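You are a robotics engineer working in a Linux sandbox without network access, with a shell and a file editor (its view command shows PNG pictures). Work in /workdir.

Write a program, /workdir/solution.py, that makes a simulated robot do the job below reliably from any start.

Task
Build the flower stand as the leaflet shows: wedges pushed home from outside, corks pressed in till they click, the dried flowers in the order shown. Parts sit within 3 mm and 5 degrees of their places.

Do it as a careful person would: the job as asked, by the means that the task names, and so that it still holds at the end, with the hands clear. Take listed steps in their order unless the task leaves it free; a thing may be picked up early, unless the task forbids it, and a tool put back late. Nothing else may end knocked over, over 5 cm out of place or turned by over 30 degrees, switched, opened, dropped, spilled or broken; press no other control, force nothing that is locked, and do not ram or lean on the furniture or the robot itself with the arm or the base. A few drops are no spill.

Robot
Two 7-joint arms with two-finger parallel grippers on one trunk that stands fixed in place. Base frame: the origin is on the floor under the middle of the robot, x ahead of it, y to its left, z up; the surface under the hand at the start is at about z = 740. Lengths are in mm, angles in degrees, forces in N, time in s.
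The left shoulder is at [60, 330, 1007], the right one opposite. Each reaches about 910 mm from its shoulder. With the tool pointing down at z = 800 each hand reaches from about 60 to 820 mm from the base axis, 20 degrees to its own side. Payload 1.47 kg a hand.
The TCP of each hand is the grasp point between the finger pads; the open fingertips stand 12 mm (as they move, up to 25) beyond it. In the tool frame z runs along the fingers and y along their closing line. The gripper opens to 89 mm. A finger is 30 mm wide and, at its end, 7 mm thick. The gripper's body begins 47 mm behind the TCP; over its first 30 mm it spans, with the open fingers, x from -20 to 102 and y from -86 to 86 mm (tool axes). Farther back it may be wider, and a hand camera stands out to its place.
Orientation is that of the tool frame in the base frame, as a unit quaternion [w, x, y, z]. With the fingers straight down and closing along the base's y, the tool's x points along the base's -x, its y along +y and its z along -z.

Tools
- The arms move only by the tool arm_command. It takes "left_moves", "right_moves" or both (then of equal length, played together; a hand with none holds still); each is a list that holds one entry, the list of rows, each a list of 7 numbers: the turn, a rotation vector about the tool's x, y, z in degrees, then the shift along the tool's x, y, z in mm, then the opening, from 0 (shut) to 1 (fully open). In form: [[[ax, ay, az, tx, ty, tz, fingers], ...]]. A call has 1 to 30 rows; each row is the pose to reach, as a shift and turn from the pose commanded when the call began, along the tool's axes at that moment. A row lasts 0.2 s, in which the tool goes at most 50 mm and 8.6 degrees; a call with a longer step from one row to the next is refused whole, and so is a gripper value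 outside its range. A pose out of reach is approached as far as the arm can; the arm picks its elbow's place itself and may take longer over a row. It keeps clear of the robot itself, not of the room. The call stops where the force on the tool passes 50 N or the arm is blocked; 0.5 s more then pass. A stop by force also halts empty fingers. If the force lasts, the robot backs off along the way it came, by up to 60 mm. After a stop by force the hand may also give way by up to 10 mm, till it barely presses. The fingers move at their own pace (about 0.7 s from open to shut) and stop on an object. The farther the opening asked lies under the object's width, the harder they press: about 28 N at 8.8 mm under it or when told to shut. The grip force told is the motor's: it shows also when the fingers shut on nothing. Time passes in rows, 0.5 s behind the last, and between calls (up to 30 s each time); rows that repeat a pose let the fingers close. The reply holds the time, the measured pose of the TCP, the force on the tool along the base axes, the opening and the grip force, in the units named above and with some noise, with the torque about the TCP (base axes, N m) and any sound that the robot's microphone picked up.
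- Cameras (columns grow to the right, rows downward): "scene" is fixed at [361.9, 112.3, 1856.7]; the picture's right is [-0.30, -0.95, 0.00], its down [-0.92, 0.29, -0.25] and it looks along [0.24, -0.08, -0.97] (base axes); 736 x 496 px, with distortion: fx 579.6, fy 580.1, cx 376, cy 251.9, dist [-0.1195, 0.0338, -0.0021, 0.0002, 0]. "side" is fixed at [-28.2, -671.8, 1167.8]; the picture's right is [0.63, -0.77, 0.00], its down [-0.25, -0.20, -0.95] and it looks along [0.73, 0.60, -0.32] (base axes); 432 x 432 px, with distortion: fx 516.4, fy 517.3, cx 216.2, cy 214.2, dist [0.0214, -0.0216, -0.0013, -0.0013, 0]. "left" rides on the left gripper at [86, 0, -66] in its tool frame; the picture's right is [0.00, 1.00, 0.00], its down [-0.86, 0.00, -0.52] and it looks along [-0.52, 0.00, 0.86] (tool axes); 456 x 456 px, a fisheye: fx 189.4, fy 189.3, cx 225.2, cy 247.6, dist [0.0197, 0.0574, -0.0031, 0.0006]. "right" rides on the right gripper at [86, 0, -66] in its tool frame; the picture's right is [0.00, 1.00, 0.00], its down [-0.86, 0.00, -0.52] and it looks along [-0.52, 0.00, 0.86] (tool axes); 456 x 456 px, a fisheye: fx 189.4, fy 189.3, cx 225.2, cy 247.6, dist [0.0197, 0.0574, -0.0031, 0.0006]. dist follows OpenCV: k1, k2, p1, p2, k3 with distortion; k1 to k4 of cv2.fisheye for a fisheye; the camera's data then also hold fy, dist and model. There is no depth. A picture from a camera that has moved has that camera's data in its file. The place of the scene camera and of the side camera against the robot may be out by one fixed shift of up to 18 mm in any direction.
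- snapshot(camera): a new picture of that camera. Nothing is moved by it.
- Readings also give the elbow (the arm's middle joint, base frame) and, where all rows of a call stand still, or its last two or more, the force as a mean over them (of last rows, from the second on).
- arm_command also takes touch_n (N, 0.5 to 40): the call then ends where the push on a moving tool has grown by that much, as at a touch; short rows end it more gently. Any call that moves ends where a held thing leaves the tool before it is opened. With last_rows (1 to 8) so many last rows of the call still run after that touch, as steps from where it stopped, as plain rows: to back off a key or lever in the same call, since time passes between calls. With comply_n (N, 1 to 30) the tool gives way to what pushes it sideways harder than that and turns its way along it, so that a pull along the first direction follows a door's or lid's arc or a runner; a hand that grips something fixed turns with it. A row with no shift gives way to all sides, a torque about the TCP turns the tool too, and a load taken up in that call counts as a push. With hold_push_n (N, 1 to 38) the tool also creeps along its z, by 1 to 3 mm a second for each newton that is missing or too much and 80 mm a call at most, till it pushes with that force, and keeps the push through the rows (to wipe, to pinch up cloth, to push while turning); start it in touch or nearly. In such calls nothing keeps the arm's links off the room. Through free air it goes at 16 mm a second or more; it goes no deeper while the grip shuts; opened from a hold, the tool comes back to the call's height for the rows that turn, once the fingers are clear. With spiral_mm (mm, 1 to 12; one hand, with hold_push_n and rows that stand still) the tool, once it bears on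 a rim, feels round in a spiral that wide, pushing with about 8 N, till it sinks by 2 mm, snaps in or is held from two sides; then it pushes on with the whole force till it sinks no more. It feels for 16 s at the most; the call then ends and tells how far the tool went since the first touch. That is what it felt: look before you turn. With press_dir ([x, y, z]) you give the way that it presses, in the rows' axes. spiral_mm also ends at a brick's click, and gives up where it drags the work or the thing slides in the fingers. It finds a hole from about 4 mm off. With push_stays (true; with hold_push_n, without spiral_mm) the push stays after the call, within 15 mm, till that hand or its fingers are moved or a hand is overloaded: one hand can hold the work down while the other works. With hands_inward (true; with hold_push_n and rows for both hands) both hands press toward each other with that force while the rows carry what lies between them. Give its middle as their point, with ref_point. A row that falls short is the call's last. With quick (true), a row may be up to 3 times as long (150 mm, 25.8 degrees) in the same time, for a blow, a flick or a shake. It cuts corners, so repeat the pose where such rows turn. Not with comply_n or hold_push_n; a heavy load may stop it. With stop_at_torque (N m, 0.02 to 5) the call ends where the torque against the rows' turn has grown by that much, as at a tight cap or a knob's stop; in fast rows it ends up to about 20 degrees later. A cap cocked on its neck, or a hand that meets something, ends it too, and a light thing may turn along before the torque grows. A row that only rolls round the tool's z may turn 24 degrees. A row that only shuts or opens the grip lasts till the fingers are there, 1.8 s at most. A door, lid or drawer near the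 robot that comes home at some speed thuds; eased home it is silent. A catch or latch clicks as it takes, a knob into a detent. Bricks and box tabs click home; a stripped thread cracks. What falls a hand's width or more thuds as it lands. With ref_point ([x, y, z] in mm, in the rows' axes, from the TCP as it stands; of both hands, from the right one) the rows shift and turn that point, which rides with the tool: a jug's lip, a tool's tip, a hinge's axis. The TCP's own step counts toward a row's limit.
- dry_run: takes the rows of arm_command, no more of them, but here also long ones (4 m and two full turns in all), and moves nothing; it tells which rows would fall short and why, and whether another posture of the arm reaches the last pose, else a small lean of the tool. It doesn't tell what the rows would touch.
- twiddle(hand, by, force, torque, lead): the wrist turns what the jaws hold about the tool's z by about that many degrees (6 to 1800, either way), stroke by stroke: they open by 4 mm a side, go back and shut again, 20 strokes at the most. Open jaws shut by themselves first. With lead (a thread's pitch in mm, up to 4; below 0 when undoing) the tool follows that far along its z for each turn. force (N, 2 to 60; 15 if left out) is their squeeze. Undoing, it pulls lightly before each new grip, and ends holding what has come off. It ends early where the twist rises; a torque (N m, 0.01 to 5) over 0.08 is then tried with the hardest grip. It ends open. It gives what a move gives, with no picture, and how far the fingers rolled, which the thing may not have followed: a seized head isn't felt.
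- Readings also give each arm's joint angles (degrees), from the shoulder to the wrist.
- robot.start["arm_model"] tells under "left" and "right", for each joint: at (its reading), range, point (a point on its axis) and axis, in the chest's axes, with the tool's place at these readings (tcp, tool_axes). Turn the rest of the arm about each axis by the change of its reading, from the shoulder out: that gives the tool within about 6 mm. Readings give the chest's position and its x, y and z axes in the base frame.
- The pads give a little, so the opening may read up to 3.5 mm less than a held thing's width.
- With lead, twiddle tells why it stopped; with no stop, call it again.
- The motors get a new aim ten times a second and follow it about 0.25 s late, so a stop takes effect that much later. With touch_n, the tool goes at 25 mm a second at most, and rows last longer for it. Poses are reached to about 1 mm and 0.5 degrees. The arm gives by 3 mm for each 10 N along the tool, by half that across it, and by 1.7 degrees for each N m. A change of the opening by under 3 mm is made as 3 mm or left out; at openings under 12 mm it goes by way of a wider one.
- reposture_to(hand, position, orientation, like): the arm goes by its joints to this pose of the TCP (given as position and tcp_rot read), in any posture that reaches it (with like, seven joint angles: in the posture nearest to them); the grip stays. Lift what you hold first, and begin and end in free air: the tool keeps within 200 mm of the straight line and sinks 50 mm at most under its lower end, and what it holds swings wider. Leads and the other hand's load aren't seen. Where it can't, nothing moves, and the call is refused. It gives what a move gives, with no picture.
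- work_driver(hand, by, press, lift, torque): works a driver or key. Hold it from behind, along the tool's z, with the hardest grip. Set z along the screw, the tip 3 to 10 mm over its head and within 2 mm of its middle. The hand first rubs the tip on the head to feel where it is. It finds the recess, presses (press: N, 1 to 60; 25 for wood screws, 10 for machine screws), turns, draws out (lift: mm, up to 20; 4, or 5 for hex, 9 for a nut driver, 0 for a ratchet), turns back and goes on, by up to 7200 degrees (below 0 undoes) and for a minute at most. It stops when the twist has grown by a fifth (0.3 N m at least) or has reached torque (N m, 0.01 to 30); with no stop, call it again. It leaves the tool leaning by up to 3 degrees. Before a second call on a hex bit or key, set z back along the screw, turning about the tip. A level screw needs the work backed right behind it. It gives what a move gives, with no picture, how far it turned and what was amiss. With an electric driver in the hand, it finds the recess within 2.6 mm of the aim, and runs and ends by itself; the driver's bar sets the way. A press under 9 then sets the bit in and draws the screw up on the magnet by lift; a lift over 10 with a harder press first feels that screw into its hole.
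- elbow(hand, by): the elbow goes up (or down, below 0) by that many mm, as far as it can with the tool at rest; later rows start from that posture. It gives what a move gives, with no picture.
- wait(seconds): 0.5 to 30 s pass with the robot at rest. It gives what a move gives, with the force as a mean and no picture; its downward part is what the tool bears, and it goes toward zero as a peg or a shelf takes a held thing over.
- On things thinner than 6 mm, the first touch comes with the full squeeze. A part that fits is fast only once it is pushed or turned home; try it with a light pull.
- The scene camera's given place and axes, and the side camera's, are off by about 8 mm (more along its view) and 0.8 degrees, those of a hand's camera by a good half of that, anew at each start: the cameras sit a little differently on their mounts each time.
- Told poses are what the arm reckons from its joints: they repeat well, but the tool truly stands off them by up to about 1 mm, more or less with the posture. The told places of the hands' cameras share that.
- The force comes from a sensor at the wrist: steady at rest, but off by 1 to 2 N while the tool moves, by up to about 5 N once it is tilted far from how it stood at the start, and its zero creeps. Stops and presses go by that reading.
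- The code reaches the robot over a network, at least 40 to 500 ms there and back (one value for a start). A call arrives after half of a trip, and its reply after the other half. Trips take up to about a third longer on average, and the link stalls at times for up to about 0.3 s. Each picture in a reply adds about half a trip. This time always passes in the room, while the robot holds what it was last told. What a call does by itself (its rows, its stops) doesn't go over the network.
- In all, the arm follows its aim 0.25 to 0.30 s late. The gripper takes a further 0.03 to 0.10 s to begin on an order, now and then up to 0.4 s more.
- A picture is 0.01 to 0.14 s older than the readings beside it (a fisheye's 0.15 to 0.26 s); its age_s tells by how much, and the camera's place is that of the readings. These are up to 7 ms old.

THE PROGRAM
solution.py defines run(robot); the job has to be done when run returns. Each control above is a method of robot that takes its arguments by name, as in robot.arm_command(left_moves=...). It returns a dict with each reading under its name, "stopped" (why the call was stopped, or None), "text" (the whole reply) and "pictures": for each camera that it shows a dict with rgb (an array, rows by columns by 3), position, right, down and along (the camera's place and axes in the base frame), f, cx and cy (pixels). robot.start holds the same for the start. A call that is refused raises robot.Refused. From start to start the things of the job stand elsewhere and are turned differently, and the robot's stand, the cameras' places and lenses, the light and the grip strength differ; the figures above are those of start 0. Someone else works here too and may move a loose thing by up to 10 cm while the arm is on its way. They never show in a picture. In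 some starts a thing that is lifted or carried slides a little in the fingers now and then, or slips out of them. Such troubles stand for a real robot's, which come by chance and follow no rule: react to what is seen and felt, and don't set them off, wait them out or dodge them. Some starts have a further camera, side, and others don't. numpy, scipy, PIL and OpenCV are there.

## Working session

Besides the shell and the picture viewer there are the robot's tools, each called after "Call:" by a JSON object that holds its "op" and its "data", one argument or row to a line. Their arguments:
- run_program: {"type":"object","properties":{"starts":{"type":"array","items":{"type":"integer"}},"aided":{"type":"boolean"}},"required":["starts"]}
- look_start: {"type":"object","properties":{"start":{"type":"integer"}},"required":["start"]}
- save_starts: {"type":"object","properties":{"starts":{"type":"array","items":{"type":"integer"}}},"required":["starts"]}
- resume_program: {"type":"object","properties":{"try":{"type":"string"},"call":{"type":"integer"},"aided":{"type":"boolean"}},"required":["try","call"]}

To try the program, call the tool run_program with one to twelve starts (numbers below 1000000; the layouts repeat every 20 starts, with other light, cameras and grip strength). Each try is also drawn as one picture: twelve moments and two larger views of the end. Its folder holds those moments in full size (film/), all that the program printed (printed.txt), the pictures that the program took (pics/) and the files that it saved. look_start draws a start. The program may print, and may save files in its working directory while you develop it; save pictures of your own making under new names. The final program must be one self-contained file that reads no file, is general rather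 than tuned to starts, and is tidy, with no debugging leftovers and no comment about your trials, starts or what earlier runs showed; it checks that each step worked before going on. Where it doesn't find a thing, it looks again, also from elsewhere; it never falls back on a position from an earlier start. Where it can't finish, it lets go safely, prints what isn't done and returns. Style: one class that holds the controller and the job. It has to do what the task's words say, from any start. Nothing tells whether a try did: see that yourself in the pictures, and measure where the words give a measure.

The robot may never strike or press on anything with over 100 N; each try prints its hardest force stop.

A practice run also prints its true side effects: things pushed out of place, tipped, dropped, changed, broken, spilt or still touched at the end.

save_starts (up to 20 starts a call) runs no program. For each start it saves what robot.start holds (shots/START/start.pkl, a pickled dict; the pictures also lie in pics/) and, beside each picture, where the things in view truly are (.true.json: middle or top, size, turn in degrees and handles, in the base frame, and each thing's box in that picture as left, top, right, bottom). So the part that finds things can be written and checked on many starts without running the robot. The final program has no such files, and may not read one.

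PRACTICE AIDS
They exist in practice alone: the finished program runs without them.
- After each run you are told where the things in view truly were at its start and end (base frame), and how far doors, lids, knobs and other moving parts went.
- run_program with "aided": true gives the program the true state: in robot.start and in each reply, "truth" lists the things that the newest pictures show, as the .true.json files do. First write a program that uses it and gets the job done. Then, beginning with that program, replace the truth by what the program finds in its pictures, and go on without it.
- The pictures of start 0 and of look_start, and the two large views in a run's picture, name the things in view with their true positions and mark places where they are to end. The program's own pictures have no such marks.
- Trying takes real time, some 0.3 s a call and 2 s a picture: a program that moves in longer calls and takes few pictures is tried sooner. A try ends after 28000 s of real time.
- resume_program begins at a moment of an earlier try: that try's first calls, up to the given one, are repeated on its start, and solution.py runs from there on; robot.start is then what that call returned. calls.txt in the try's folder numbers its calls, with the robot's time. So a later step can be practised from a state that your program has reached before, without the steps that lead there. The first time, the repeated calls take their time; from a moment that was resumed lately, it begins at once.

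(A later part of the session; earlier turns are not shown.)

```bash
cd /workdir && cat src/60_job.py src/80_dbg.py src/90_run.py src/91_dbgrun.py
```

```text
    # ------------------------------------------------------------ taking and putting

    def close_on(self, hand, grasp, goal):
        """Goes from the stand-off to a grasp and shuts the fingers; returns whether they hold that width."""
        if self.feel(hand, 3, goal @ shift(z=-40), goal) < 2.5 or self.feel(hand, 4, goal) < 2.5:
            self.grip(hand, 0)
            if grasp.least < self.width(hand) < grasp.width + 3:
                return True
        self.let_go(hand, grasp.opening)
        return False

    def let_go(self, hand, opening):
        self.load, self.openings[hand], tool = None, opening, self.tool(hand)
        self.go(hand, tool, tool, tool @ shift(z=-STAND_OFF), pace=16)

    def pick(self, move):
        thing, hand, grasp = move.thing, move.hand, move.grasp
        thing.pose, self.openings[hand] = move.pose, grasp.opening
        self.confirm(thing, self.look_from(hand, thing.pose @ grasp.pose @ shift(z=-STAND_OFF)))
        goal = thing.pose @ grasp.pose
        if not self.close_on(hand, grasp, goal):
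            thing.misses += 1
            self.lose(thing)
            raise RuntimeError(f'the fingers missed the {thing.kind}')
        taken = grasp.pose @ pose((inverse(goal) @ self.tool(hand))[:3, 3] * (1, 0, 1))
        self.load = Record(thing=thing, hand=hand, grasp=Record(**{**vars(grasp), 'pose': taken}), taken=taken,
                           handicap=0)
        thing.home, thing.misses = False, 0
        self.go(hand, moved(self.tool(hand), 45 * Z), pace=12)

    def park(self, move):
        """Puts the load down on the table, to be taken in another way."""
        thing, hand, grasp = self.load.thing, self.load.hand, self.load.grasp
        goal = move.place @ grasp.pose
        self.travel(hand, moved(goal, 25 * Z))
        self.feel(hand, 3, moved(goal, -5 * Z))
        self.let_go(hand, grasp.opening)
        self.lose(thing)

    def aim(self, move, short, aside=0.0):
        """The tool's pose with the load so far short of its seat."""
        return self.seat_pose(move.thing.kind, move.seat, short) @ shift(y=aside) @ move.symmetry @ self.load.grasp.pose

    def line_up(self, move):
        """Looks and corrects till the load hangs before its seat."""
        hand, start = move.hand, norm(STEPS[move.thing.kind].entry)
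        for _ in range(4):
            self.sight([self.look(hand), *self.second_view(move)])
            if apart(self.tool(hand), self.aim(move, start)) < 2.5:
                return
            if apart(self.tool(hand), self.aim(move, start)) > 12:
                raise RuntimeError('the stand or the load has moved')
            self.go(hand, self.aim(move, start))

    def second_view(self, move):
        """The hand that holds a flower hides its foot, so the other hand looks at that if it can."""
        if move.thing.kind not in FLOWERS:
            return []
        hand, gripper = other_hand(move.hand), Record(pose=self.tool(move.hand), shape=gripper_shape(3))
        try:
            _, (tool,) = self.vantages([hand], carry(move.thing.pose, 15 * Z), 1, (20, 40, 55), (80, 115, 160, 210, 260), [gripper])
        except RuntimeError:
            return []
        view = self.look_from(hand, tool)
        return [view]

    def lower_in(self, move, attempt, aside):
        """Lowers the load into its seat; returns whether it went in, or else lifts it off the rim.

        A rail that lands on one post swings in the fingers under a light push, so it is first dipped a little only.
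        """
        hand, kind, short = move.hand, move.thing.kind, move.grasp.short
        start, aside = norm(STEPS[kind].entry), aside * unit(np.cross(self.tool(hand)[:3, 1], Z))
        above, dipped, goal = (moved(self.aim(move, height), aside) for height in (start - 7, start - 16, short or -3))
        self.go(hand, above, pace=5)
        unloaded, left = self.force(hand)[2], np.inf
        if 'rail' not in kind or self.feel(hand, 4, dipped) < 2.5 and self.force(hand)[2] < unloaded + 1.3:
            left = self.feel(hand, 3 if kind in FLOWERS else 5, goal)
            if left > 6 and kind not in FLOWERS:
                left = self.feel(hand, 7, goal)
            if left > 7.5 and attempt and kind == 'post':
                self.push_down(hand, 7, spiral_mm=3)
                self.go(hand, moved(self.tool(hand), 3.5 * Z))
                left = self.tool(hand)[2, 3] - goal[2, 3]
        self.log('lowered', move.thing.kind, 'left %.1f' % left, aside.round(1))  #DBG
        if left < (15 if kind == 'tube' else 7.5):
            return True
        self.go(hand, moved(self.tool(hand), (above[2, 3] + 7 - self.tool(hand)[2, 3]) * Z), pace=15)
        return False

    def slide_in(self, move, attempt, aside):
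        """Slides a wedge into its post; returns whether it went in, or else draws it back.

        The stand yields before a wedge that misses, so it is the camera that tells.
        """
        hand, wedge = move.hand, move.thing
        self.go(hand, self.aim(move, 27, aside), pace=5)
        self.feel(hand, 5, self.aim(move, 26, aside), self.aim(move, move.grasp.short, aside))
        way = self.seat_pose('wedge', move.seat)[:3, 0]
        self.sight([self.look(hand)], moved(self.plinth.pose, -12 * way))
        out = (wedge.pose - self.seat_pose('wedge', move.seat))[:3, 3] @ way
        self.log('wedge out %.1f' % out, aside)  #DBG
        if out > 14:
            self.go(hand, moved(self.tool(hand), (34 - out) * (way + Z / 16)), pace=10)
        return out <= 14

    def seat(self, move):
        """Puts the load in its seat, lets go of it and makes sure that it stays there."""
        thing, hand = move.thing, move.hand
        self.travel(hand, self.aim(move, norm(STEPS[thing.kind].entry)))
        for attempt, aside in enumerate(STEPS[thing.kind].asides):
            self.line_up(move)
            if (self.slide_in if thing.kind == 'wedge' else self.lower_in)(move, attempt, aside):
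                break
        else:
            self.load.handicap += 30
            raise RuntimeError(f'the {thing.kind} does not go in')
        self.load, thing.seat, opening = None, move.seat, move.grasp.opening
        if thing.kind in FLOWERS:
            *steps, opening = np.linspace(12, 2 * thing.shape.corners[:, 0].max() + 5, 4)
            for step in steps:
                self.grip(hand, step)
        self.let_go(hand, opening)
        self.check_seated([thing], [self.look(hand)])

    # ------------------------------------------------------------ the steps

    def drag(self, post):
        """Slides the plinth, by a post that stands in it, to where both hands can work on it."""
        plan = self.plan_drag(post)
        if plan:
            hand, grasp, way = plan
            grip, self.openings[hand] = STEPS['post'].seats[post.seat] @ grasp.pose, grasp.opening
            self.log('drag', hand, way[0][:2, 3].round(), round(heading(way[0][:, 0])), way[-1][:2, 3].round(), round(heading(way[-1][:, 0])))  #DBG
            self.rest(other_hand(hand))
            self.sight([self.look_from(hand, self.plinth.pose @ grip @ shift(z=-STAND_OFF))])
            if apart(self.plinth.pose, way[0]) > 5:
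                raise RuntimeError('the stand has moved')
            if not self.close_on(hand, grasp, self.plinth.pose @ grip):
                self.lose(post)
                raise RuntimeError('the fingers missed the post')
            start = self.tool(hand)
            self.go(hand, *[moved(place @ grip, (start - place @ grip)[2, 3] * Z) for place in way[1:]], pace=25)
            for thing in self.stand():
                thing.pose = self.tool(hand) @ inverse(start) @ thing.pose
            self.let_go(hand, grasp.opening)
            self.check_seated([post], [self.look(hand)])
        post.home = True

    def work_on(self, thing, options, *left_out):
        """Brings a hand over a seated part; returns it with its grasp and the pose at which it does its work."""
        symmetries = thing.shape.symmetries
        hand, grasp, k = self.best_hold(self.seat_pose(thing.kind, thing.seat) @ symmetries, options,
                                        self.relief(self.known(thing, *left_out)))
        self.openings[hand], grip = grasp.opening, symmetries[k] @ grasp.pose
        goal = self.seat_pose(thing.kind, thing.seat) @ grip
        self.check_seated([thing], [self.look_from(hand, goal @ shift(z=-40))])
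        if apart(goal, self.seat_pose(thing.kind, thing.seat) @ grip) > 12:
            raise RuntimeError('the stand has moved')
        return hand, grasp, self.seat_pose(thing.kind, thing.seat) @ grip

    def pinch(self, wedge):
        """Pushes a wedge home, with one finger on its head and the other behind the post."""
        hand, grasp, goal = self.work_on(wedge, PINCHES, self.holder('wedge', wedge.seat))
        if self.feel(hand, 4, goal @ shift(z=-25), goal) < 2.5:
            self.grip(hand, 0)
            for _ in range(3):
                if self.width(hand) > 31.5:
                    self.grip(hand, self.width(hand) + 6)
                    self.grip(hand, 0)
        width = self.width(hand)
        self.let_go(hand, grasp.opening)
        self.log('pinched', width)  #DBG
        if width < 27:
            self.lose(wedge)
        if not 27 <= width < 31.5:
            raise RuntimeError('the wedge is not home')
        wedge.home = True
        self.check_seated([wedge], [self.look(hand)])

    def press(self, cork):
        """Presses a cork in, ever harder, till it clicks. The arm bends outward under the push, and aims against that."""
        hand, _, goal = self.work_on(cork, PRESSES)
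        self.clicked, last = False, 0
        if self.feel(hand, 3, moved(goal, 15 * Z), moved(goal, -4 * Z)) < 8:
            inward = unit((self.shoulder(hand) - goal[:3, 3]) * (1, 1, 0))
            for force in (16, 27, 38):
                if not self.clicked:
                    self.push_down(hand, force, 0.15 * (force - last) * inward)
                    last = force
            if not self.clicked:
                self.go(hand, moved(self.tool(hand), -4 * Z), moved(self.tool(hand), -4 * Z), pace=1)
        self.go(hand, moved(self.tool(hand), 0.5 * last * Z), moved(self.tool(hand), (30 + 0.5 * last) * Z), pace=10)
        self.log('pressed', last, self.clicked)  #DBG
        if not self.clicked:
            raise RuntimeError('the cork did not click')
        cork.home = True

    def fetch(self, things):
        """Brings one of these parts to a seat, or a stage nearer to it, or out of the way."""
        if any(map(self.doubt, things)):
            return
        for parks in (0, 250):
            move = min((self.plan(thing, parks) for thing in things), key=lambda move: move.cost + 8 * move.pose[2, 2])
            if move.cost < DETOUR + 4:
                break
        if not self.load and (move.cost > 3 * DETOUR or move.thing.misses > 1):
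            other = min(map(self.way_out, things), key=lambda move: move.cost)
            move = other if other.cost < np.inf else move
            if self.doubt(move.thing):
                return
        self.log('PLAN', move.thing.kind, move.hand, 'seat', move.seat, 'cost %.1f' % move.cost, 'grasp', [g is move.grasp for g in GRASPS[move.thing.kind] + [move.grasp]].index(True), 'loose' * (move.grasp.least == 2), self.middle(move.thing).round(), 'park %s' % move.place[:3, 3].round() if move.seat is None else '')  #DBG
        if move.cost == np.inf:
            for thing in things:
                thing.clear = False
            raise RuntimeError(f'no way was found to move the {move.thing.kind}')
        if not self.load:
            self.pick(move)
        (self.park if move.seat is None else self.seat)(move)

    def doubt(self, thing):
        """Has a thing looked at closely, with its like beside it, unless it is upright and not tiny; tells if so."""
        plain = thing.kind != 'wedge' and thing.pose[2, 2] > 0.99 and (thing.level or thing.kind in FLOWERS)
        if self.load or thing.clear or plain:
            return False
        place = self.middle(thing)
        for other in self.known(*self.stand()):
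            if other.kind == thing.kind and norm(self.middle(other) - place) < 40:
                self.lose(other)
        return True

    def clutter(self):
        """The loose parts that lie on the plinth or lean on it."""
        return [thing for thing in self.known(*self.stand()) if thing.kind in STEPS
                and (np.abs(carry(inverse(self.plinth.pose) @ thing.pose, thing.shape.cloud)[:, :2]) < (120, 48)).all(1).any()]

    def open_step(self):
        """The kind of part that the leaflet asks for next, and the seated part of it that isn't yet home."""
        for kind in STEPS:
            loose = [thing for thing in self.of_kind(kind) if thing.seat is not None and not thing.home
                     and kind in ('post', 'wedge', 'cork')]
            if loose or self.free_seats(kind):
                return kind, (loose or [None])[0]
        return None, None

    def next_step(self):
        """Does what is next to do; returns whether the stand is done."""
        lost = [thing for thing in self.things if thing.pose is None and thing.last is not None]
        kind, loose = self.open_step()
        due = [thing for thing in self.known(*self.stand()) if thing.kind == kind]
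        if self.load:
            self.fetch([self.load.thing])
        elif self.plinth.pose is None or any(thing.kind in FLAT_THINGS for thing in lost):
            self.survey()
        elif lost:
            self.inspect(lost[0].last)
        elif kind and not (loose or due):
            self.survey()
        elif self.clutter():
            self.fetch(self.clutter())
        elif loose:
            {'post': self.drag, 'wedge': self.pinch, 'cork': self.press}[kind](loose)
        elif kind:
            self.fetch(due)
        else:
            hand, tools = self.vantages(HANDS, carry(self.plinth.pose, (0, -15, 90)), 2, (25, 45), (115, 160, 210))
            self.check_seated(self.stand()[1:], [self.look_from(hand, tool) for tool in tools])
            return True
        return False

    def withdraw(self):
        """Puts down what a hand still holds, and takes both hands clear."""
        for hand in HANDS * 2:
            try:
                if self.load:
                    move = self.plan(self.load.thing, 250)
                    self.park(move) if move.cost < np.inf else self.set_down()
                self.rest(hand)
            except (RuntimeError, self.robot.Refused) as trouble:
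                print('While withdrawing:', trouble)

    def set_down(self):
        hand = self.load.hand
        self.feel(hand, 3, moved(self.tool(hand), (TABLE - self.tool(hand)[2, 3]) * Z))
        self.let_go(hand, self.load.grasp.opening)

    def build(self):
        done, trouble = False, 'too many steps'
        for _ in range(250):
            try:
                done = self.next_step()
            except (RuntimeError, self.robot.Refused) as setback:
                self.setbacks, trouble = self.setbacks + 1, setback
                self.log('SETBACK', setback)  #DBG
            except LookupError as missing:
                self.setbacks, trouble = np.inf, missing
            if done or self.setbacks > 25:
                break
        self.setbacks, self.giving_up = 0, True
        self.withdraw()
        if done:
            print('The flower stand is built.')
        else:
            left = [kind for kind in STEPS if self.free_seats(kind) or kind == self.open_step()[0]]
            print(f'Not done: {", ".join(left) or "the last check"} ({trouble}).')

    def log(self, *words):
        if not hasattr(self, 'file'):
            self.file = open('log.txt', 'w')
        print('%6.1f' % self.state['time'], *words, file=self.file, flush=True)

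    def after_call(self, control, arguments):
        s = self.state
        self.calls = getattr(self, 'calls', 0) + 1
        hand = arguments.get('hand') or [k for k in arguments if k.endswith('_moves')][0][:-6]
        rows = arguments.get(hand + '_moves', [[]])[0]
        extra = {k: v for k, v in arguments.items() if k in ('touch_n', 'hold_push_n', 'spiral_mm')}
        tool = self.tool(hand)
        self.log('   #%d' % self.calls, hand[0], 'rows%d' % len(rows) if rows else 'repost', *['%s=%s' % kv for kv in extra.items()], np.round(tool[:3, 3], 1), 'lean %.0f' % np.degrees(np.arccos(np.clip(-tool[2, 2], -1, 1))), 'J', np.round(self.joints(hand)).astype(int), 'F', s[hand + '_wrist_force'], 'T', s.get(hand + '_wrist_torque'), 'w', self.width(hand), (s['stopped'] or '')[:110], s.get('heard') or '')

    def look(self, hand):
        reply = self.robot.snapshot(camera=hand)
        self.calls = getattr(self, 'calls', 0) + 1
        view = self.take_view(hand, reply['pictures'][hand])
        view.call, view.width = self.calls, self.width(hand)
        tr = reply.get('truth') or []
        tr = tr['things'] if isinstance(tr, dict) and 'things' in tr else tr
        if isinstance(tr, dict):
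            tr = [t for v in tr.values() for t in (v['things'] if isinstance(v, dict) else v)]
        view.truth = tr
        self.log('   #%d' % self.calls, 'look', hand)
        return view

    def keep(self, tag, views, **more):
        import pickle
        if not hasattr(self, 'kept'):
            self.kept, self.count = open('kept.pkl', 'wb'), 0
        self.count += 1
        self.truth = [t for view in views for t in getattr(view, 'truth', [])]
        strip = lambda t: {k: v for k, v in vars(t).items() if k != 'shape'}
        index = lambda thing: [thing is t for t in self.things].index(True)
        if 'thing' in more:
            more['thing'] = index(more['thing'])
        pickle.dump(dict(tag=tag, n=self.count, more=more, things=[strip(t) for t in self.things], edge=self.edge, mounts=self.mounts, whites=self.whites,
                         state={k: v for k, v in self.state.items() if k not in ('pictures', 'truth')}, openings=self.openings,
                         load=self.load and dict(thing=index(self.load.thing), hand=self.load.hand, taken=self.load.taken, grasp=vars(self.load.grasp), handicap=self.load.handicap),
                         views=[dict(hand=v.hand, call=getattr(v, 'call', 0), tool=v.gripper.pose, width=getattr(v, 'width', 89), truth=getattr(v, 'truth', []),
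                                     lens={k: x for k, x in v.lens.items() if k != 'rgb'}) for v in views]), self.kept)
        self.kept.flush()
        self.log('  keep', self.count, tag)

    def report(self, tag, things):
        names = {'plinth': 'stand plinth', 'post': 'stepped post', 'tube': 'glass tube', 'sign': 'slate sign', **{f: f + ' stem' for f in FLOWERS}}
        words = []
        for thing in things:
            if thing.pose is None:
                words.append(thing.kind + ' LOST')
                continue
            corners = thing.shape.corners
            centre, tilt = carry(thing.pose, (corners.min(0) + corners.max(0)) / 2), np.degrees(np.arccos(np.clip(thing.pose[2, 2], -1, 1)))
            word = '%s (%.1f %.1f %.1f) y%.0f t%.0f%s' % (thing.kind, *centre, heading(thing.pose[:, 0]), tilt, 'L' if thing.level else '')
            true = [t for t in self.truth if t['name'] == names.get(thing.kind, thing.kind)]
            if true:
                t = min(true, key=lambda t: norm(centre - t['centre']))
                n = 360 / len(thing.shape.symmetries)
                word += ' ERR[%.1f %.1f %.1f y%.0f t%.0f]' % (*(centre - t['centre']), (heading(thing.pose[:, 0]) - t['yaw'] + n / 2) % n - n / 2 if n > 20 and tilt < 45 else 0, tilt - t['tilt'])
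            words.append(word)
        self.log(' ', tag, ' | '.join(words))


def run(robot):
    StandBuilder(robot).build()


LIMIT = 1450


def run(robot):
    import traceback, time
    builder = StandBuilder(robot)
    step = builder.next_step
    def limited():
        if builder.state['time'] > LIMIT or builder.setbacks > 10:
            raise LookupError('debug time limit')
        return step()
    builder.next_step = limited
    try:
        builder.build()
    except Exception:
        builder.log(traceback.format_exc())
        print('CRASH', traceback.format_exc()[-300:])
    builder.log('END cpu %.0f' % time.process_time())
    print('t', builder.state['time'], 'setbacks', open('log.txt').read().count('SETBACK'))
```

```bash
cd /workdir && cat lg.py && ls runs | tail -15 && for s in 21 23 27 29 34 35 36 38 42 44 50 51; do echo "== $s"; grep -h "SETBACK\|END\|CRASH" runs/009_*$s*/log.txt 2>/dev/null | cut -c1-150; done
```

```text
#!/usr/bin/env python3
"""lg.py run start t0 t1 [nocalls]"""
import sys,re,glob
run,s,t0,t1=sys.argv[1:5]; q='q' in sys.argv[5:]; J='j' in sys.argv[5:]
f=glob.glob(f'/workdir/runs/{int(run):03d}_*{s}/log.txt') if run!='m' else [f'/workdir/tmp/mock{s}/log.txt']
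f=[x for x in f if re.search(r'(start|mock)%s/'%s,x)][0]
last=None;keep=''
for l in open(f):
    try: t=float(l.split()[0])
    except Exception: print(l.rstrip()); continue
    if not float(t0)<=t<=float(t1): continue
    l=re.sub(r'\s+',' ',l.strip()); l=l.replace('[ ','[').replace(' ]',']')
    b=l.split(' ',1)[1]
    if b.startswith('keep'): keep='k'+b.split()[1]+' '; continue
    if b.startswith('laid out') and 'fill -' in b: continue
    if b.startswith('#'):
        if q: continue
        if ' look ' in b: b=b.replace(' look ','L')[:-3 if 'left' in b else -4]; print(b,end=' '); continue
        b=re.sub(r'stopped in row (\d+) \(\w+ hand\): the force on the tool changed.*',r'TOUCH\1',b)
        if not J: b=re.sub(r' J \[[^\]]*\]','',b)
        m=re.search(r' F \[([^\]]*)\]',b)
        if m and max(abs(float(x)) for x in m.group(1).split(','))<1.5: b=b.replace(m.group(0),'')
        m=re.search(r' T \[([^\]]*)\]',b)
        if m and 'T' not in sys.argv[5:]: b=b.replace(m.group(0),'')
        b=b.replace('touch_n=','t').replace('rows','r').replace('lean ','l')
    else:
        b=re.sub(r' \w+ 0\.00/0\b','',b)
        b=keep+b; keep=''
    print(('%.0f '%t if t!=last else ' ')+b[:int(__import__('os').environ.get('W',230))]); last=t
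008_start33
008_start37
008_start39
009_start21
009_start23
009_start27
009_start29
009_start34
009_start35
009_start36
009_start38
009_start42
009_start44
009_start50
009_start51
== 21
 443.9 SETBACK the fingers missed the wedge
 604.7 SETBACK the fingers missed the tube
1045.8 SETBACK it found no way there; nothing moved
1051.1 SETBACK the stand is not to be made out
1056.4 SETBACK the stand is not to be made out
1059.4 SETBACK the stand is not to be made out
1062.5 SETBACK the stand is not to be made out
1065.5 SETBACK the stand is not to be made out
1068.5 SETBACK the stand is not to be made out
1071.4 SETBACK the stand is not to be made out
1074.4 SETBACK the stand is not to be made out
1096.4 END cpu 81
== 23
 401.7 SETBACK it found no way there; nothing moved
 401.7 SETBACK it found no way there; nothing moved
 401.7 SETBACK it found no way there; nothing moved
 401.7 SETBACK it found no way there; nothing moved
 417.7 SETBACK it found no way there; nothing moved
 417.7 SETBACK it found no way there; nothing moved
 417.7 SETBACK it found no way there; nothing moved
 439.5 SETBACK it found no way there; nothing moved
 444.0 SETBACK it found no way there; nothing moved
 508.7 SETBACK the wedge is not in its seat
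 544.0 SETBACK no way was found to move the wedge
 557.5 END cpu 64
== 27
 170.8 SETBACK it found no way there; nothing moved
 170.8 SETBACK it found no way there; nothing moved
 170.8 SETBACK it found no way there; nothing moved
 170.8 SETBACK it found no way there; nothing moved
 170.8 SETBACK it found no way there; nothing moved
 170.8 SETBACK it found no way there; nothing moved
 170.8 SETBACK it found no way there; nothing moved
 170.8 SETBACK it found no way there; nothing moved
 170.8 SETBACK it found no way there; nothing moved
 170.8 SETBACK it found no way there; nothing moved
 170.8 SETBACK it found no way there; nothing moved
 205.0 END cpu 36
== 29
 490.7 SETBACK it found no way there; nothing moved
 490.7 SETBACK it found no way there; nothing moved
 490.7 SETBACK it found no way there; nothing moved
 490.7 SETBACK it found no way there; nothing moved
 490.7 SETBACK it found no way there; nothing moved
 490.7 SETBACK it found no way there; nothing moved
 490.7 SETBACK it found no way there; nothing moved
1140.2 SETBACK the lavender is not where it was
1380.0 SETBACK the sign does not go in
1493.3 END cpu 117
== 34
 668.6 SETBACK the cork does not go in
 834.1 SETBACK it found no way there; nothing moved
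 840.0 SETBACK the stand is not to be made out
 846.6 SETBACK the stand is not to be made out
 850.1 SETBACK the stand is not to be made out
 853.7 SETBACK the stand is not to be made out
 857.5 SETBACK the stand is not to be made out
 861.2 SETBACK the stand is not to be made out
 864.8 SETBACK the stand is not to be made out
 868.5 SETBACK the stand is not to be made out
 872.2 SETBACK the stand is not to be made out
 897.3 END cpu 71
== 35
 311.1 SETBACK the fingers missed the wedge
 331.9 END cpu 30
== 36
 823.2 SETBACK it found no way there; nothing moved
1041.3 END cpu 77
== 38
 186.3 SETBACK the hand did not get there
 189.1 SETBACK the hand did not get there
 191.6 SETBACK the hand did not get there
 196.0 SETBACK the hand did not get there
 200.1 SETBACK the hand did not get there
 202.7 SETBACK the hand did not get there
 205.5 SETBACK the hand did not get there
 209.9 SETBACK the hand did not get there
 217.7 SETBACK the hand did not get there
 221.8 SETBACK the hand did not get there
 225.8 SETBACK the hand did not get there
 230.3 END cpu 23
== 42
 592.6 SETBACK it found no way there; nothing moved
 592.6 SETBACK it found no way there; nothing moved
 592.6 SETBACK it found no way there; nothing moved
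 592.6 SETBACK it found no way there; nothing moved
 592.6 SETBACK it found no way there; nothing moved
 592.6 SETBACK it found no way there; nothing moved
 592.6 SETBACK it found no way there; nothing moved
 592.6 SETBACK it found no way there; nothing moved
 592.6 SETBACK it found no way there; nothing moved
 592.6 SETBACK it found no way there; nothing moved
 592.6 SETBACK it found no way there; nothing moved
 616.0 END cpu 50
== 44
 651.3 SETBACK it found no way there; nothing moved
 806.0 END cpu 59
== 50
 882.6 END cpu 66
== 51
 649.1 SETBACK no way was found to move the lavender
 677.6 SETBACK no way was found to move the lavender
 690.8 SETBACK no way was found to move the lavender
 704.7 SETBACK no way was found to move the lavender
 718.6 SETBACK no way was found to move the lavender
 732.5 SETBACK no way was found to move the lavender
 751.9 SETBACK the lavender is not where it was
 769.7 SETBACK no way was found to move the lavender
 785.2 SETBACK no way was found to move the lavender
 806.5 SETBACK no way was found to move the lavender
 821.9 SETBACK no way was found to move the lavender
 827.7 END cpu 66
```

```bash
cd /workdir && cat replay.py && cat tmp/moves.py tmp/rep.py
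```

```text
"""rebuilds the builder's state at a kept moment of a real run"""
import sys,os,pickle,glob,re,types,json,copy,functools
os.environ['OMP_NUM_THREADS']=os.environ['OPENBLAS_NUM_THREADS']='1'
sys.path.insert(0,'/workdir')
import numpy as np,cv2,build
cv2.setNumThreads(1)
np.set_printoptions(suppress=True,linewidth=200,precision=2)
S=types.ModuleType('S'); src=build.build(); open('/workdir/tmp/sol.py','w').write(src); exec(compile(src,'/workdir/tmp/sol.py','exec'),S.__dict__)
globals().update({k:v for k,v in vars(S).items() if not k.startswith('_')})
from cam import tile,grid
from dev import overlay
NAMES={'plinth': 'stand plinth', 'post': 'stepped post', 'tube': 'glass tube', 'sign': 'slate sign', **{f: f + ' stem' for f in FLOWERS}}
@functools.lru_cache(None)
def kept(run,s):
    d=f'/workdir/runs/{run:03d}_start{s}'; f=open(d+'/kept.pkl','rb'); K={}
    while True:
        try: k=pickle.load(f); K[k['n']]=k
        except Exception: break
    calls=[int(m) for m in re.findall(r'#(\d+) look',open(d+'/log.txt').read())]
    pics=sorted([p for p in glob.glob(d+'/pics/*.png') if not os.path.basename(p).startswith('000')],key=lambda p:int(os.path.basename(p).split('_')[0]))
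    return Record(dir=d,K=K,pics=dict(zip(calls,pics)),n=(len(calls),len(pics)))
def starts(run): return sorted(int(d.split('start')[1]) for d in glob.glob(f'/workdir/runs/{run:03d}_start*'))
@functools.lru_cache(None)
def start0(l): return pickle.load(open(f'/workdir/shots/{l}/start.pkl','rb'))
class Quiet(StandBuilder):
    verbose=False
    def log(s,*a):
        s.lines.append(' '.join(map(str,a)))
        if s.verbose: print(*a)
    def keep(s,tag,views,**k): s.truth=[t for v in views for t in v.truth]
def restore(run,s,n,cls=Quiet):
    R=kept(run,s); k=R.K[n]; b=cls(Record(start=start0(s%20))); b.lines=[]
    b.mounts,b.whites=dict(k['mounts']),dict(k['whites']); views=[]; b.edge=k.get('edge') or (452. if s%20 in (2,10,17) else 400.)
    for v in k['views']:
        p=R.pics[v['call']] if v['call'] else f"{R.dir}/pics/000_{v['hand']}.png"; h=v['hand']
        b.state={h+'_position':v['tool'][:3,3],h+'_tcp_rot':np.roll(Rotation.from_matrix(v['tool'][:3,:3]).as_quat(),1),h+'_grip_width':v['width']}
        w=b.take_view(h,dict(v['lens'],rgb=cv2.imread(p)[...,::-1].copy())); w.truth=v['truth']; w.call=v['call']; views.append(w)
    b.state=k['state']; b.openings=dict(k['openings'])
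    for t,o in zip(b.things,k['things']): vars(t).update(copy.deepcopy(o))
    if k['load']:
        l=k['load']; b.load=Record(**{'handicap':0,**l,'thing':b.things[l['thing']],'grasp':Record(**l['grasp'])})
    b.truth=[t for v in views for t in v.truth]
    return b,views,k
def centre(t): c=t.shape.corners; return carry(t.pose,(c.min(0)+c.max(0))/2)
def true_of(b,t):
    T=[x for x in b.truth if x['name']==NAMES.get(t.kind,t.kind)]
    return min(T,key=lambda x:norm(centre(t)-x['centre'])) if T else None
def show(b,v,things=None,at=None,r=110,size=456,plain=False):
    things=b.known() if things is None else things
    E=[] if plain else [b.visible_edges(v,t,b.known(t)) for t in things]; E=[e for e in E if len(e.chosen)]
    for e in E: b.measure_edges(e,1.5,e.thing.kind=='tube')
    return overlay(b,v,E,size/456,None if at is None else (b.project(v,np.asarray(at,float)),r),size)
def save(ims,cols=3,name='o'):
    h=max(i.shape[0] for i in ims); w=max(i.shape[1] for i in ims); rows=(len(ims)+cols-1)//cols; o=np.zeros((rows*h,min(cols,len(ims))*w,3),np.uint8)
    for k,i in enumerate(ims): o[k//cols*h:k//cols*h+i.shape[0],k%cols*w:k%cols*w+i.shape[1]]=i
    cv2.imwrite(f'/workdir/tmp/{name}.png',o)
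def label(im,t): cv2.putText(im,str(t),(4,16),0,.5,(0,0,0),3); cv2.putText(im,str(t),(4,16),0,.5,(255,255,255),1); return im
def logstate(run,s,t):
    """joints and widths of both hands as last logged before time t"""
    out={}
    for l in open(f'/workdir/runs/{run:03d}_start{s}/log.txt'):
        m=re.match(r'\s*([\d.]+)\s+#(\d+) ([lr]) (\w+).*?J \[([^\]]*)\].* w ([\d.]+)',l)
        if m and float(m[1])<=t: out[HANDS[m[3]=='r']]=(np.array(m[5].split(),float),float(m[6]))
    return out
def put(b,h,q,w):
    T=b.tool_poses(h,q[None])[0]; b.state=dict(b.state,**{h+'_position':T[:3,3],h+'_tcp_rot':np.roll(Rotation.from_matrix(T[:3,:3]).as_quat(),1),h+'_grip_width':w,h+'_joint angles':q})
"""which things moved without being handled"""
from replay import *
run=int(sys.argv[1])
for s in [int(a) for a in sys.argv[2:]] or starts(run):
    K=kept(run,s).K; last={}; out=[]
    for n,k in K.items():
        for v in k['views']:
            for t in v['truth']:
                if any(w in t['name'] for w in ('tray','leaflet','shirt','bin','stem','sign')):
                    c=np.array(t['centre']); o=last.get(t['name'])
                    if o and (norm(c-o[0])>2.5): out.append('%s %s k%d-%d t%.0f'%(t['name'][:10],(c-o[0]).astype(int).tolist(),o[1],n,k['state']['time']))
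                    last[t['name']]=(c,n)
    print(s,'; '.join(out))
from replay import *
rows=[]
for run in (8,9):
  for s in starts(run):
    b=Quiet(Record(start=start0(s%20))); J={}; last_t=0; prevline=''
    L=open(f'runs/{run:03d}_start{s}/log.txt').read().splitlines()
    for i,l in enumerate(L):
        m=re.match(r'\s*([\d.]+)\s+#(\d+) ([lr]) (\w+).*?J \[([^\]]*)\]',l)
        if not m: continue
        h=HANDS[m[3]=='r']; q=np.array(m[5].split(),float); t=float(m[1])
        if m[4]=='repost' and h in J:
            Q=np.linspace(J[h],q,30); P=b.tool_poses(h,Q)[:,:3,3]; d=unit(P[-1]-P[0]); u=np.clip((P-P[0])@d,0,norm(P[-1]-P[0])); dev=norm(P-P[0]-u[:,None]*d).max(); sink=min(P[0,2],P[-1,2])-P[:,2].min()
            direct=re.match(r'\s*[\d.]+\s+#\d+ [lr] ',L[i-1]) is not None
            rows.append((run,s,int(m[2]),abs(q-J[h]).max(),dev,sink,t-last_t if direct else np.nan,'stopped' in l,abs(q-J[h]).round().astype(int)))
        J[h]=q; last_t=t
print(len(rows))
A=np.array([r[3:7] for r in rows])
print('dev>200',(A[:,1]>200).sum(),'sink>50',(A[:,2]>50).sum())
for r in sorted(rows,key=lambda r:-max(r[4]/200,r[5]/50))[:45]: print(r[0],r[1],r[2],'dq %.0f dev %.0f sink %.0f dt %.1f'%r[3:7],r[7],r[8])
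print([ (r[0],r[1],r[2],round(r[4]),round(r[5])) for r in rows if r[7]])
ok=~np.isnan(A[:,3])
for lo in range(0,300,30):
    k=ok&(A[:,0]>=lo)&(A[:,0]<lo+30)
    if k.any(): print(lo,k.sum(),np.percentile(A[k,3],[0,25,50,75,100]).round(1))
```

```bash
cd /workdir && ls runs/009_start27 && tail -30 runs/009_start27/calls.txt | cut -c1-300 && ./lg.py 9 27 140 172 j | tail -32
```

```text
calls.txt
film
film.png
kept.pkl
log.txt
pics
printed.txt
solution.py
54 111.0 s snapshot
55 120.9 s arm_command
56 121.1 s snapshot
57 124.5 s arm_command
58 125.6 s arm_command
59 127.3 s arm_command
60 131.8 s arm_command
61 134.1 s arm_command
62 136.4 s arm_command
63 139.4 s arm_command
64 140.9 s reposture_to
65 142.8 s arm_command
66 143.0 s snapshot
67 146.1 s arm_command
68 146.3 s snapshot
69 151.6 s arm_command
70 156.8 s arm_command
71 156.9 s snapshot
72 161.3 s arm_command
73 161.5 s snapshot
74 164.9 s arm_command
75 166.0 s arm_command
76 167.8 s arm_command
77 170.8 s arm_command
78 190.8 s reposture_to
79 193.6 s arm_command
80 195.6 s arm_command
81 198.0 s arm_command
82 201.7 s arm_command
83 205.0 s arm_command
157 #70 l r22 [741.6 235.9 902.] l25 J [5 58 -14 43 36 87 72] w 88.8
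#71Ll  k9 search post 320 181 [732.2 186.5 748.] fill 0.98 edges 0.65 True
 inspect post (732.2 186.5 748.0) y-91 t90L ERR[0.2 0.5 -0.0 y0 t-0]
 PLAN post left seat 0 cost 13.0 grasp 34 [732. 187. 748.]
161 #72 l r13 [709.6 114.8 823.2] l30 J [46 64 -38 56 5 70 96] w 29.5
#73Ll  k10 confirm post edges 0.78 fill 0.86 moved 0.2
 confirm post (732.4 186.7 748.0) y82 t90L ERR[0.4 0.7 0.0 y0 t-0]
165 #74 l r13 t3 [719. 144.3 770.8] l30 J [44 67 -38 60 5 63 96] w 29.5
166 #75 l r1 [718.8 144.3 771.1] l30 J [44 67 -38 60 5 64 96] w 19.9
168 #76 l r5 [719.1 144. 816.8] l30 J [45 63 -38 59 4 67 94] w 19.9
171 #77 l r11 [688.4 152.6 1066.6] l30 J [40 52 -40 34 1 99 86] w 19.9
 SETBACK it found no way there; nothing moved
 PLAN post left seat 0 cost 12.3 grasp 56 [702. 195. 1043.]
 SETBACK it found no way there; nothing moved
 PLAN post left seat 0 cost 12.4 grasp 56 [702. 195. 1043.]
 SETBACK it found no way there; nothing moved
 PLAN post left seat 0 cost 12.9 grasp 56 [702. 195. 1043.]
 SETBACK it found no way there; nothing moved
 PLAN post left seat 0 cost 16.7 grasp 56 [702. 195. 1043.]
 SETBACK it found no way there; nothing moved
 PLAN post left seat 0 cost 13.5 grasp 56 [702. 195. 1043.]
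 SETBACK it found no way there; nothing moved
 PLAN post left seat 0 cost 13.6 grasp 56 [702. 195. 1043.]
 SETBACK it found no way there; nothing moved
 PLAN post left seat 0 cost 14.8 grasp 56 [702. 195. 1043.]
 SETBACK it found no way there; nothing moved
 PLAN post left seat 0 cost 13.1 grasp 56 [702. 195. 1043.]
 SETBACK it found no way there; nothing moved
 PLAN post left seat 0 cost 14.0 grasp 56 [702. 195. 1043.]
 SETBACK it found no way there; nothing moved
 PLAN post left seat 0 cost 13.3 grasp 56 [702. 195. 1043.]
 SETBACK it found no way there; nothing moved
```

```bash
cd /workdir && W=260 ./lg.py 9 23 380 560 j | head -120
```

```text
382 #163 l r21 [757.3 281.3 824.9] l25 J [4 49 10 72 -38 56 -89] w 88.4
#164Ll  k29 search wedge 78 71 [764.9 294.6 744.3] fill 0.76 edges 0.70 False
 inspect wedge (764.9 294.6 744.3) y113 t90 ERR[0.9 -0.4 1.3 y0 t-0]
 PLAN wedge left seat None cost 21.7 grasp 34 [765. 295. 744.] park [444. -207. 740.]
392 #165 l r24 [758.3 291.8 826.4] l0 J [4 58 -2 52 2 70 26] w 46.0
#166Ll  k30 confirm wedge edges 0.72 fill 0.82 moved 0.3
 confirm wedge (764.8 294.4 744.3) y113 t90 ERR[0.8 -0.6 1.3 y0 t-0]
396 #167 l r13 t3 [758. 291.5 766.8] l0 J [4 62 -2 55 2 64 25] w 46.0
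397 #168 l r1 [758. 291.5 766.9] l0 J [4 62 -2 55 2 64 25] w 38.0
399 #169 l r5 [757.7 291.6 812.1] l0 J [4 59 -2 53 2 68 25] w 38.0
402 #170 l r9 [725.9 292.2 1011.9] l0 J [4 49 -2 38 2 94 26] w 38.0
 SETBACK it found no way there; nothing moved
 PLAN wedge left seat None cost 23.5 grasp 68 [733. 295. 989.] park [443. -200. 740.]
 SETBACK it found no way there; nothing moved
 PLAN wedge left seat None cost 24.3 grasp 68 [733. 295. 989.] park [430. -203. 740.]
 SETBACK it found no way there; nothing moved
 PLAN wedge left seat None cost 25.2 grasp 68 [733. 295. 989.] park [434. -245. 740.]
 SETBACK it found no way there; nothing moved
 PLAN wedge left seat None cost 24.5 grasp 68 [733. 295. 989.] park [435. -335. 740.]
418 #171 l r1 [717.3 293. 1036.5] l0 J [4 49 -2 34 2 98 26] w 38.0
 SETBACK it found no way there; nothing moved
 PLAN wedge left seat None cost 29.3 grasp 68 [724. 296. 1014.] park [436. -151. 740.]
 SETBACK it found no way there; nothing moved
 PLAN wedge left seat None cost 27.5 grasp 68 [724. 296. 1014.] park [429. -375. 740.]
 SETBACK it found no way there; nothing moved
 PLAN wedge left seat None cost 28.8 grasp 68 [724. 296. 1014.] park [437. -174. 740.]
435 #172 l r25 [590.3 -4.6 939.6] l54 J [51 45 -2 69 -49 89 -16] w 38.0
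438 #173 l r25 [420.3 -171.9 936.8] l81 J [76 40 2 92 -81 89 -46] w 38.0
440 #174 l r3 [420.7 -171.9 940.1] l81 J [76 40 2 92 -81 89 -47] w 38.0
 SETBACK it found no way there; nothing moved
 PLAN wedge left seat None cost 22.6 grasp 68 [441. -165. 929.] park [435. -306. 740.]
444 #175 l r3 [420.7 -171.9 940.] l81 J [76 40 2 92 -81 89 -47] w 38.0
 SETBACK it found no way there; nothing moved
 PLAN wedge left seat None cost 25.9 grasp 68 [441. -165. 929.] park [436. -129. 740.]
449 #176 l r3 [420.7 -171.9 940.] l81 J [76 40 2 92 -81 89 -47] w 38.0
450 #177 l repost [416.4 -129.2 986.] l82 J [97 29 -24 106 -74 78 -49] w 38.0
453 #178 l r9 [415.3 -130.2 785.7] l82 J [92 55 -20 98 -72 72 -32] w 38.0
455 #179 l r6 t3 [416.2 -131. 761.2] l82 J [92 58 -20 96 -72 72 -31] w 38.0 TOUCH6
457 #180 l r7 [359.2 -146.3 769.4] l82 J [96 57 -16 95 -68 77 -32] w 46.0
461 #181 l r25 [358.4 -146.3 886.4] l82 J [27 93 84 108 -160 148 -66] w 46.0
462 #182 l r5 [358.4 -146.5 886.2] l82 J [27 93 84 108 -160 148 -66] w 46.0
466 #183 l repost [259.6 479.6 1079.9] l0 J [-35 -45 -1 135 -1 90 -1] w 46.0
471 #184 r r18 [434.4 -140.7 831.9] l25 J [-8 -1 29 146 48 30 80] w 88.8
#185Lr 473 #186 r r7 [433.9 -140.7 982.5] l25 J [-12 -20 27 137 39 57 93] w 88.8
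476 #187 r repost [418.2 -131.5 981.2] l0 J [29 -12 0 127 0 65 8] w 88.8
478 #188 r r7 [417.4 -132.4 830.2] l0 J [28 2 1 140 -1 38 10] w 88.8
#189Lr 483 #190 r r21 [429.8 -111.9 831.9] l25 J [32 8 8 132 -35 50 -54] w 88.8
#191Lr  k31 search wedge 82 72 [435.3 -125.6 750.] fill 0.82 edges 0.57 True
 inspect wedge (435.3 -125.6 750.0) y-74 t0L ERR[0.3 -0.6 0.0 y0 t0]
 PLAN wedge right seat 0 cost 4.0 grasp 4 [435. -126. 750.]
487 #192 r r9 [434.7 -126.3 830.1] l15 J [28 8 6 132 -20 47 -57] w 15.6
#193Lr  k32 confirm wedge edges 0.74 fill 0.65 moved 1.9
 confirm wedge (435.7 -123.8 750.0) y-74 t0L ERR[0.7 1.2 0.0 y0 t0]
490 #194 r r12 t3 [440.3 -138.1 771.8] l15 J [27 15 4 134 -26 38 -53] w 15.6
491 #195 r r1 [440.3 -138.5 771.5] l15 J [27 15 4 134 -26 38 -53] w 6.0
493 #196 r r5 [439.9 -137.9 816.7] l15 J [27 9 6 133 -22 44 -57] w 6.0
497 #197 r r13 [567. -231.7 863.9] l15 J [20 17 -4 114 -18 51 -77] w 6.0
#198Lr  k33 slid 0.59 0.61 [0. -0.1 -3.2] [0.1 -3.6 -0.1]
 sight 0.52 0.64 moved 1.8 plin 0.71/29 pale 0.62/74 post 0.56/67 wedg 0.59/30
 sight plinth (509.7 -83.2 751.5) y-75 t0L ERR[0.7 -0.2 0.5 y-0 t0] | wedge (563.5 -216.7 842.4) y-76 t0L ERR[0.5 1.3 4.4 y-1 t-5]
498 #199 r r3 [566. -223.6 864.7] l15 J [21 17 -4 114 -18 52 -77] F [0.6, -1.6, 0.5] w 6.0
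500 #200 r r5 t5 [559.1 -203.3 862.4] l15 J [23 17 -3 114 -18 52 -74] w 6.4
#201Lr  k34 slid 0.04 0.13 [0.3 1.4 -2.3] [0. -0.1 -0.1]
 sight 0.32 0.42 0.34 moved 10.5 plin 0.57/35 pale 0.44/88 post 0.24/64 wedg 0.04/3
 sight plinth (506.2 -73.3 751.7) y-75 t0L ERR[3.2 -10.3 0.7 y0 t0] | wedge (555.1 -188.5 840.9) y-75 t0L ERR[0.1 1.5 3.9 y0 t-6]
 wedge out 17.0 0.0
502 #202 r r3 [564. -220. 863.8] l15 J [21 16 -4 115 -18 51 -76] w 6.4
#203Lr  k35 slid 0.59 0.67 [0.1 0. -2.9] [0. -2.8 -0.1]
 sight 0.42 0.42 moved 1.4 plin 0.53/30 pale 0.45/73 post 0.18/67 wedg 0.59/30
 sight plinth (506.0 -71.9 751.4) y-75 t0L ERR[3.0 -8.9 0.4 y0 t0] | wedge (560.6 -205.0 842.3) y-75 t0L ERR[0.6 1.0 4.3 y-0 t-5]
504 #204 r r3 [562.7 -210.5 864.] l15 J [22 17 -3 114 -18 52 -76] w 6.4
506 #205 r r5 t5 [556.9 -192. 862.6] l16 J [24 17 -2 114 -19 52 -72] w 6.4
#206Lr  k36 slid 0.00 0.13 [0.2 1.4 -2.3] [0. 1.2 -0.1]
 sight 0.31 0.34 0.35 0.21 moved 6.0 plin 0.55/36 pale 0.43/90 post 0.10/60 wedg 0.00/3
 sight plinth (504.5 -66.2 751.6) y-75 t0L ERR[5.5 -14.2 0.6 y0 t0] | wedge (552.8 -177.4 840.9) y-75 t1L ERR[-0.2 0.6 3.9 y-1 t-5]
 wedge out 13.0 0.0
509 #207 r r7 [553.3 -176.3 921.] l16 J [24 13 -1 109 -17 61 -73] w 16.0
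#208Lr  k37 sight 0.48 0.48 moved 2.5 plin 0.67/51 pale 0.57/97 post 0.22/41 wedg 0.10/34
 sight plinth (503.5 -63.9 751.3) y-75 t0L ERR[4.5 -11.9 0.3 y0 t0] | wedge (492.5 44.1 840.5) y105 t0 ERR[4.5 -12.9 0.5 y0 t0]
 check wedg 0.10/-0.64
 SETBACK the wedge is not in its seat
512 #209 r r7 [543. -155.8 922.2] l24 J [28 11 1 114 -29 59 -75] w 88.8
#210Lr 518 #211 r r24 [531.1 -169. 920.8] l0 J [25 8 -6 115 1 56 18] w 88.8
#212Lr 524 #213 r r22 [548.7 -184.7 922.3] l25 J [20 6 -12 121 33 50 87] w 88.8
#214Lr  k38 search wedge 138 116 [513.7 -197.4 743.] fill 0.87 edges 0.60 True
 inspect wedge (513.7 -197.4 743.0) y13 t90L ERR[-0.3 0.6 0.0 y0 t0]
527 #215 r r7 [498. -224. 855.] l25 J [20 0 -11 142 43 29 92] w 88.8
#216Lr 533 #217 r r26 [495.4 -204.1 858.3] l0 J [22 6 -6 130 1 45 -5] w 88.8
#218Lr 539 #219 r r23 [499.2 -216.5 879.8] l15 J [21 -3 -5 140 -15 31 -74] w 88.8
544 #220 r r23 [483.3 -196.9 855.7] l25 J [28 -4 -13 150 -37 12 -130] w 88.8
#221Lr  k39 search wedge 87 72 [514.3 -197. 743.] fill 0.74 edges 0.58 True
 inspect wedge (514.3 -197.0 743.0) y12 t90L ERR[0.3 1.0 0.0 y0 t0]
 way out wedge 1773 [inf inf inf inf inf inf inf inf] []
 PLAN wedge left seat 0 cost inf grasp 0 [514. -197. 743.]
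 SETBACK no way was found to move the wedge
552 #222 r r23 [422.7 -440.3 991.7] l15 J [2 -28 -13 142 -19 56 -62] w 88.8
558 #223 r r22 [260.2 -479.8 1079.2] l0 J [-25 -45 -7 135 -5 90 5] w 88.8
 END cpu 64
```

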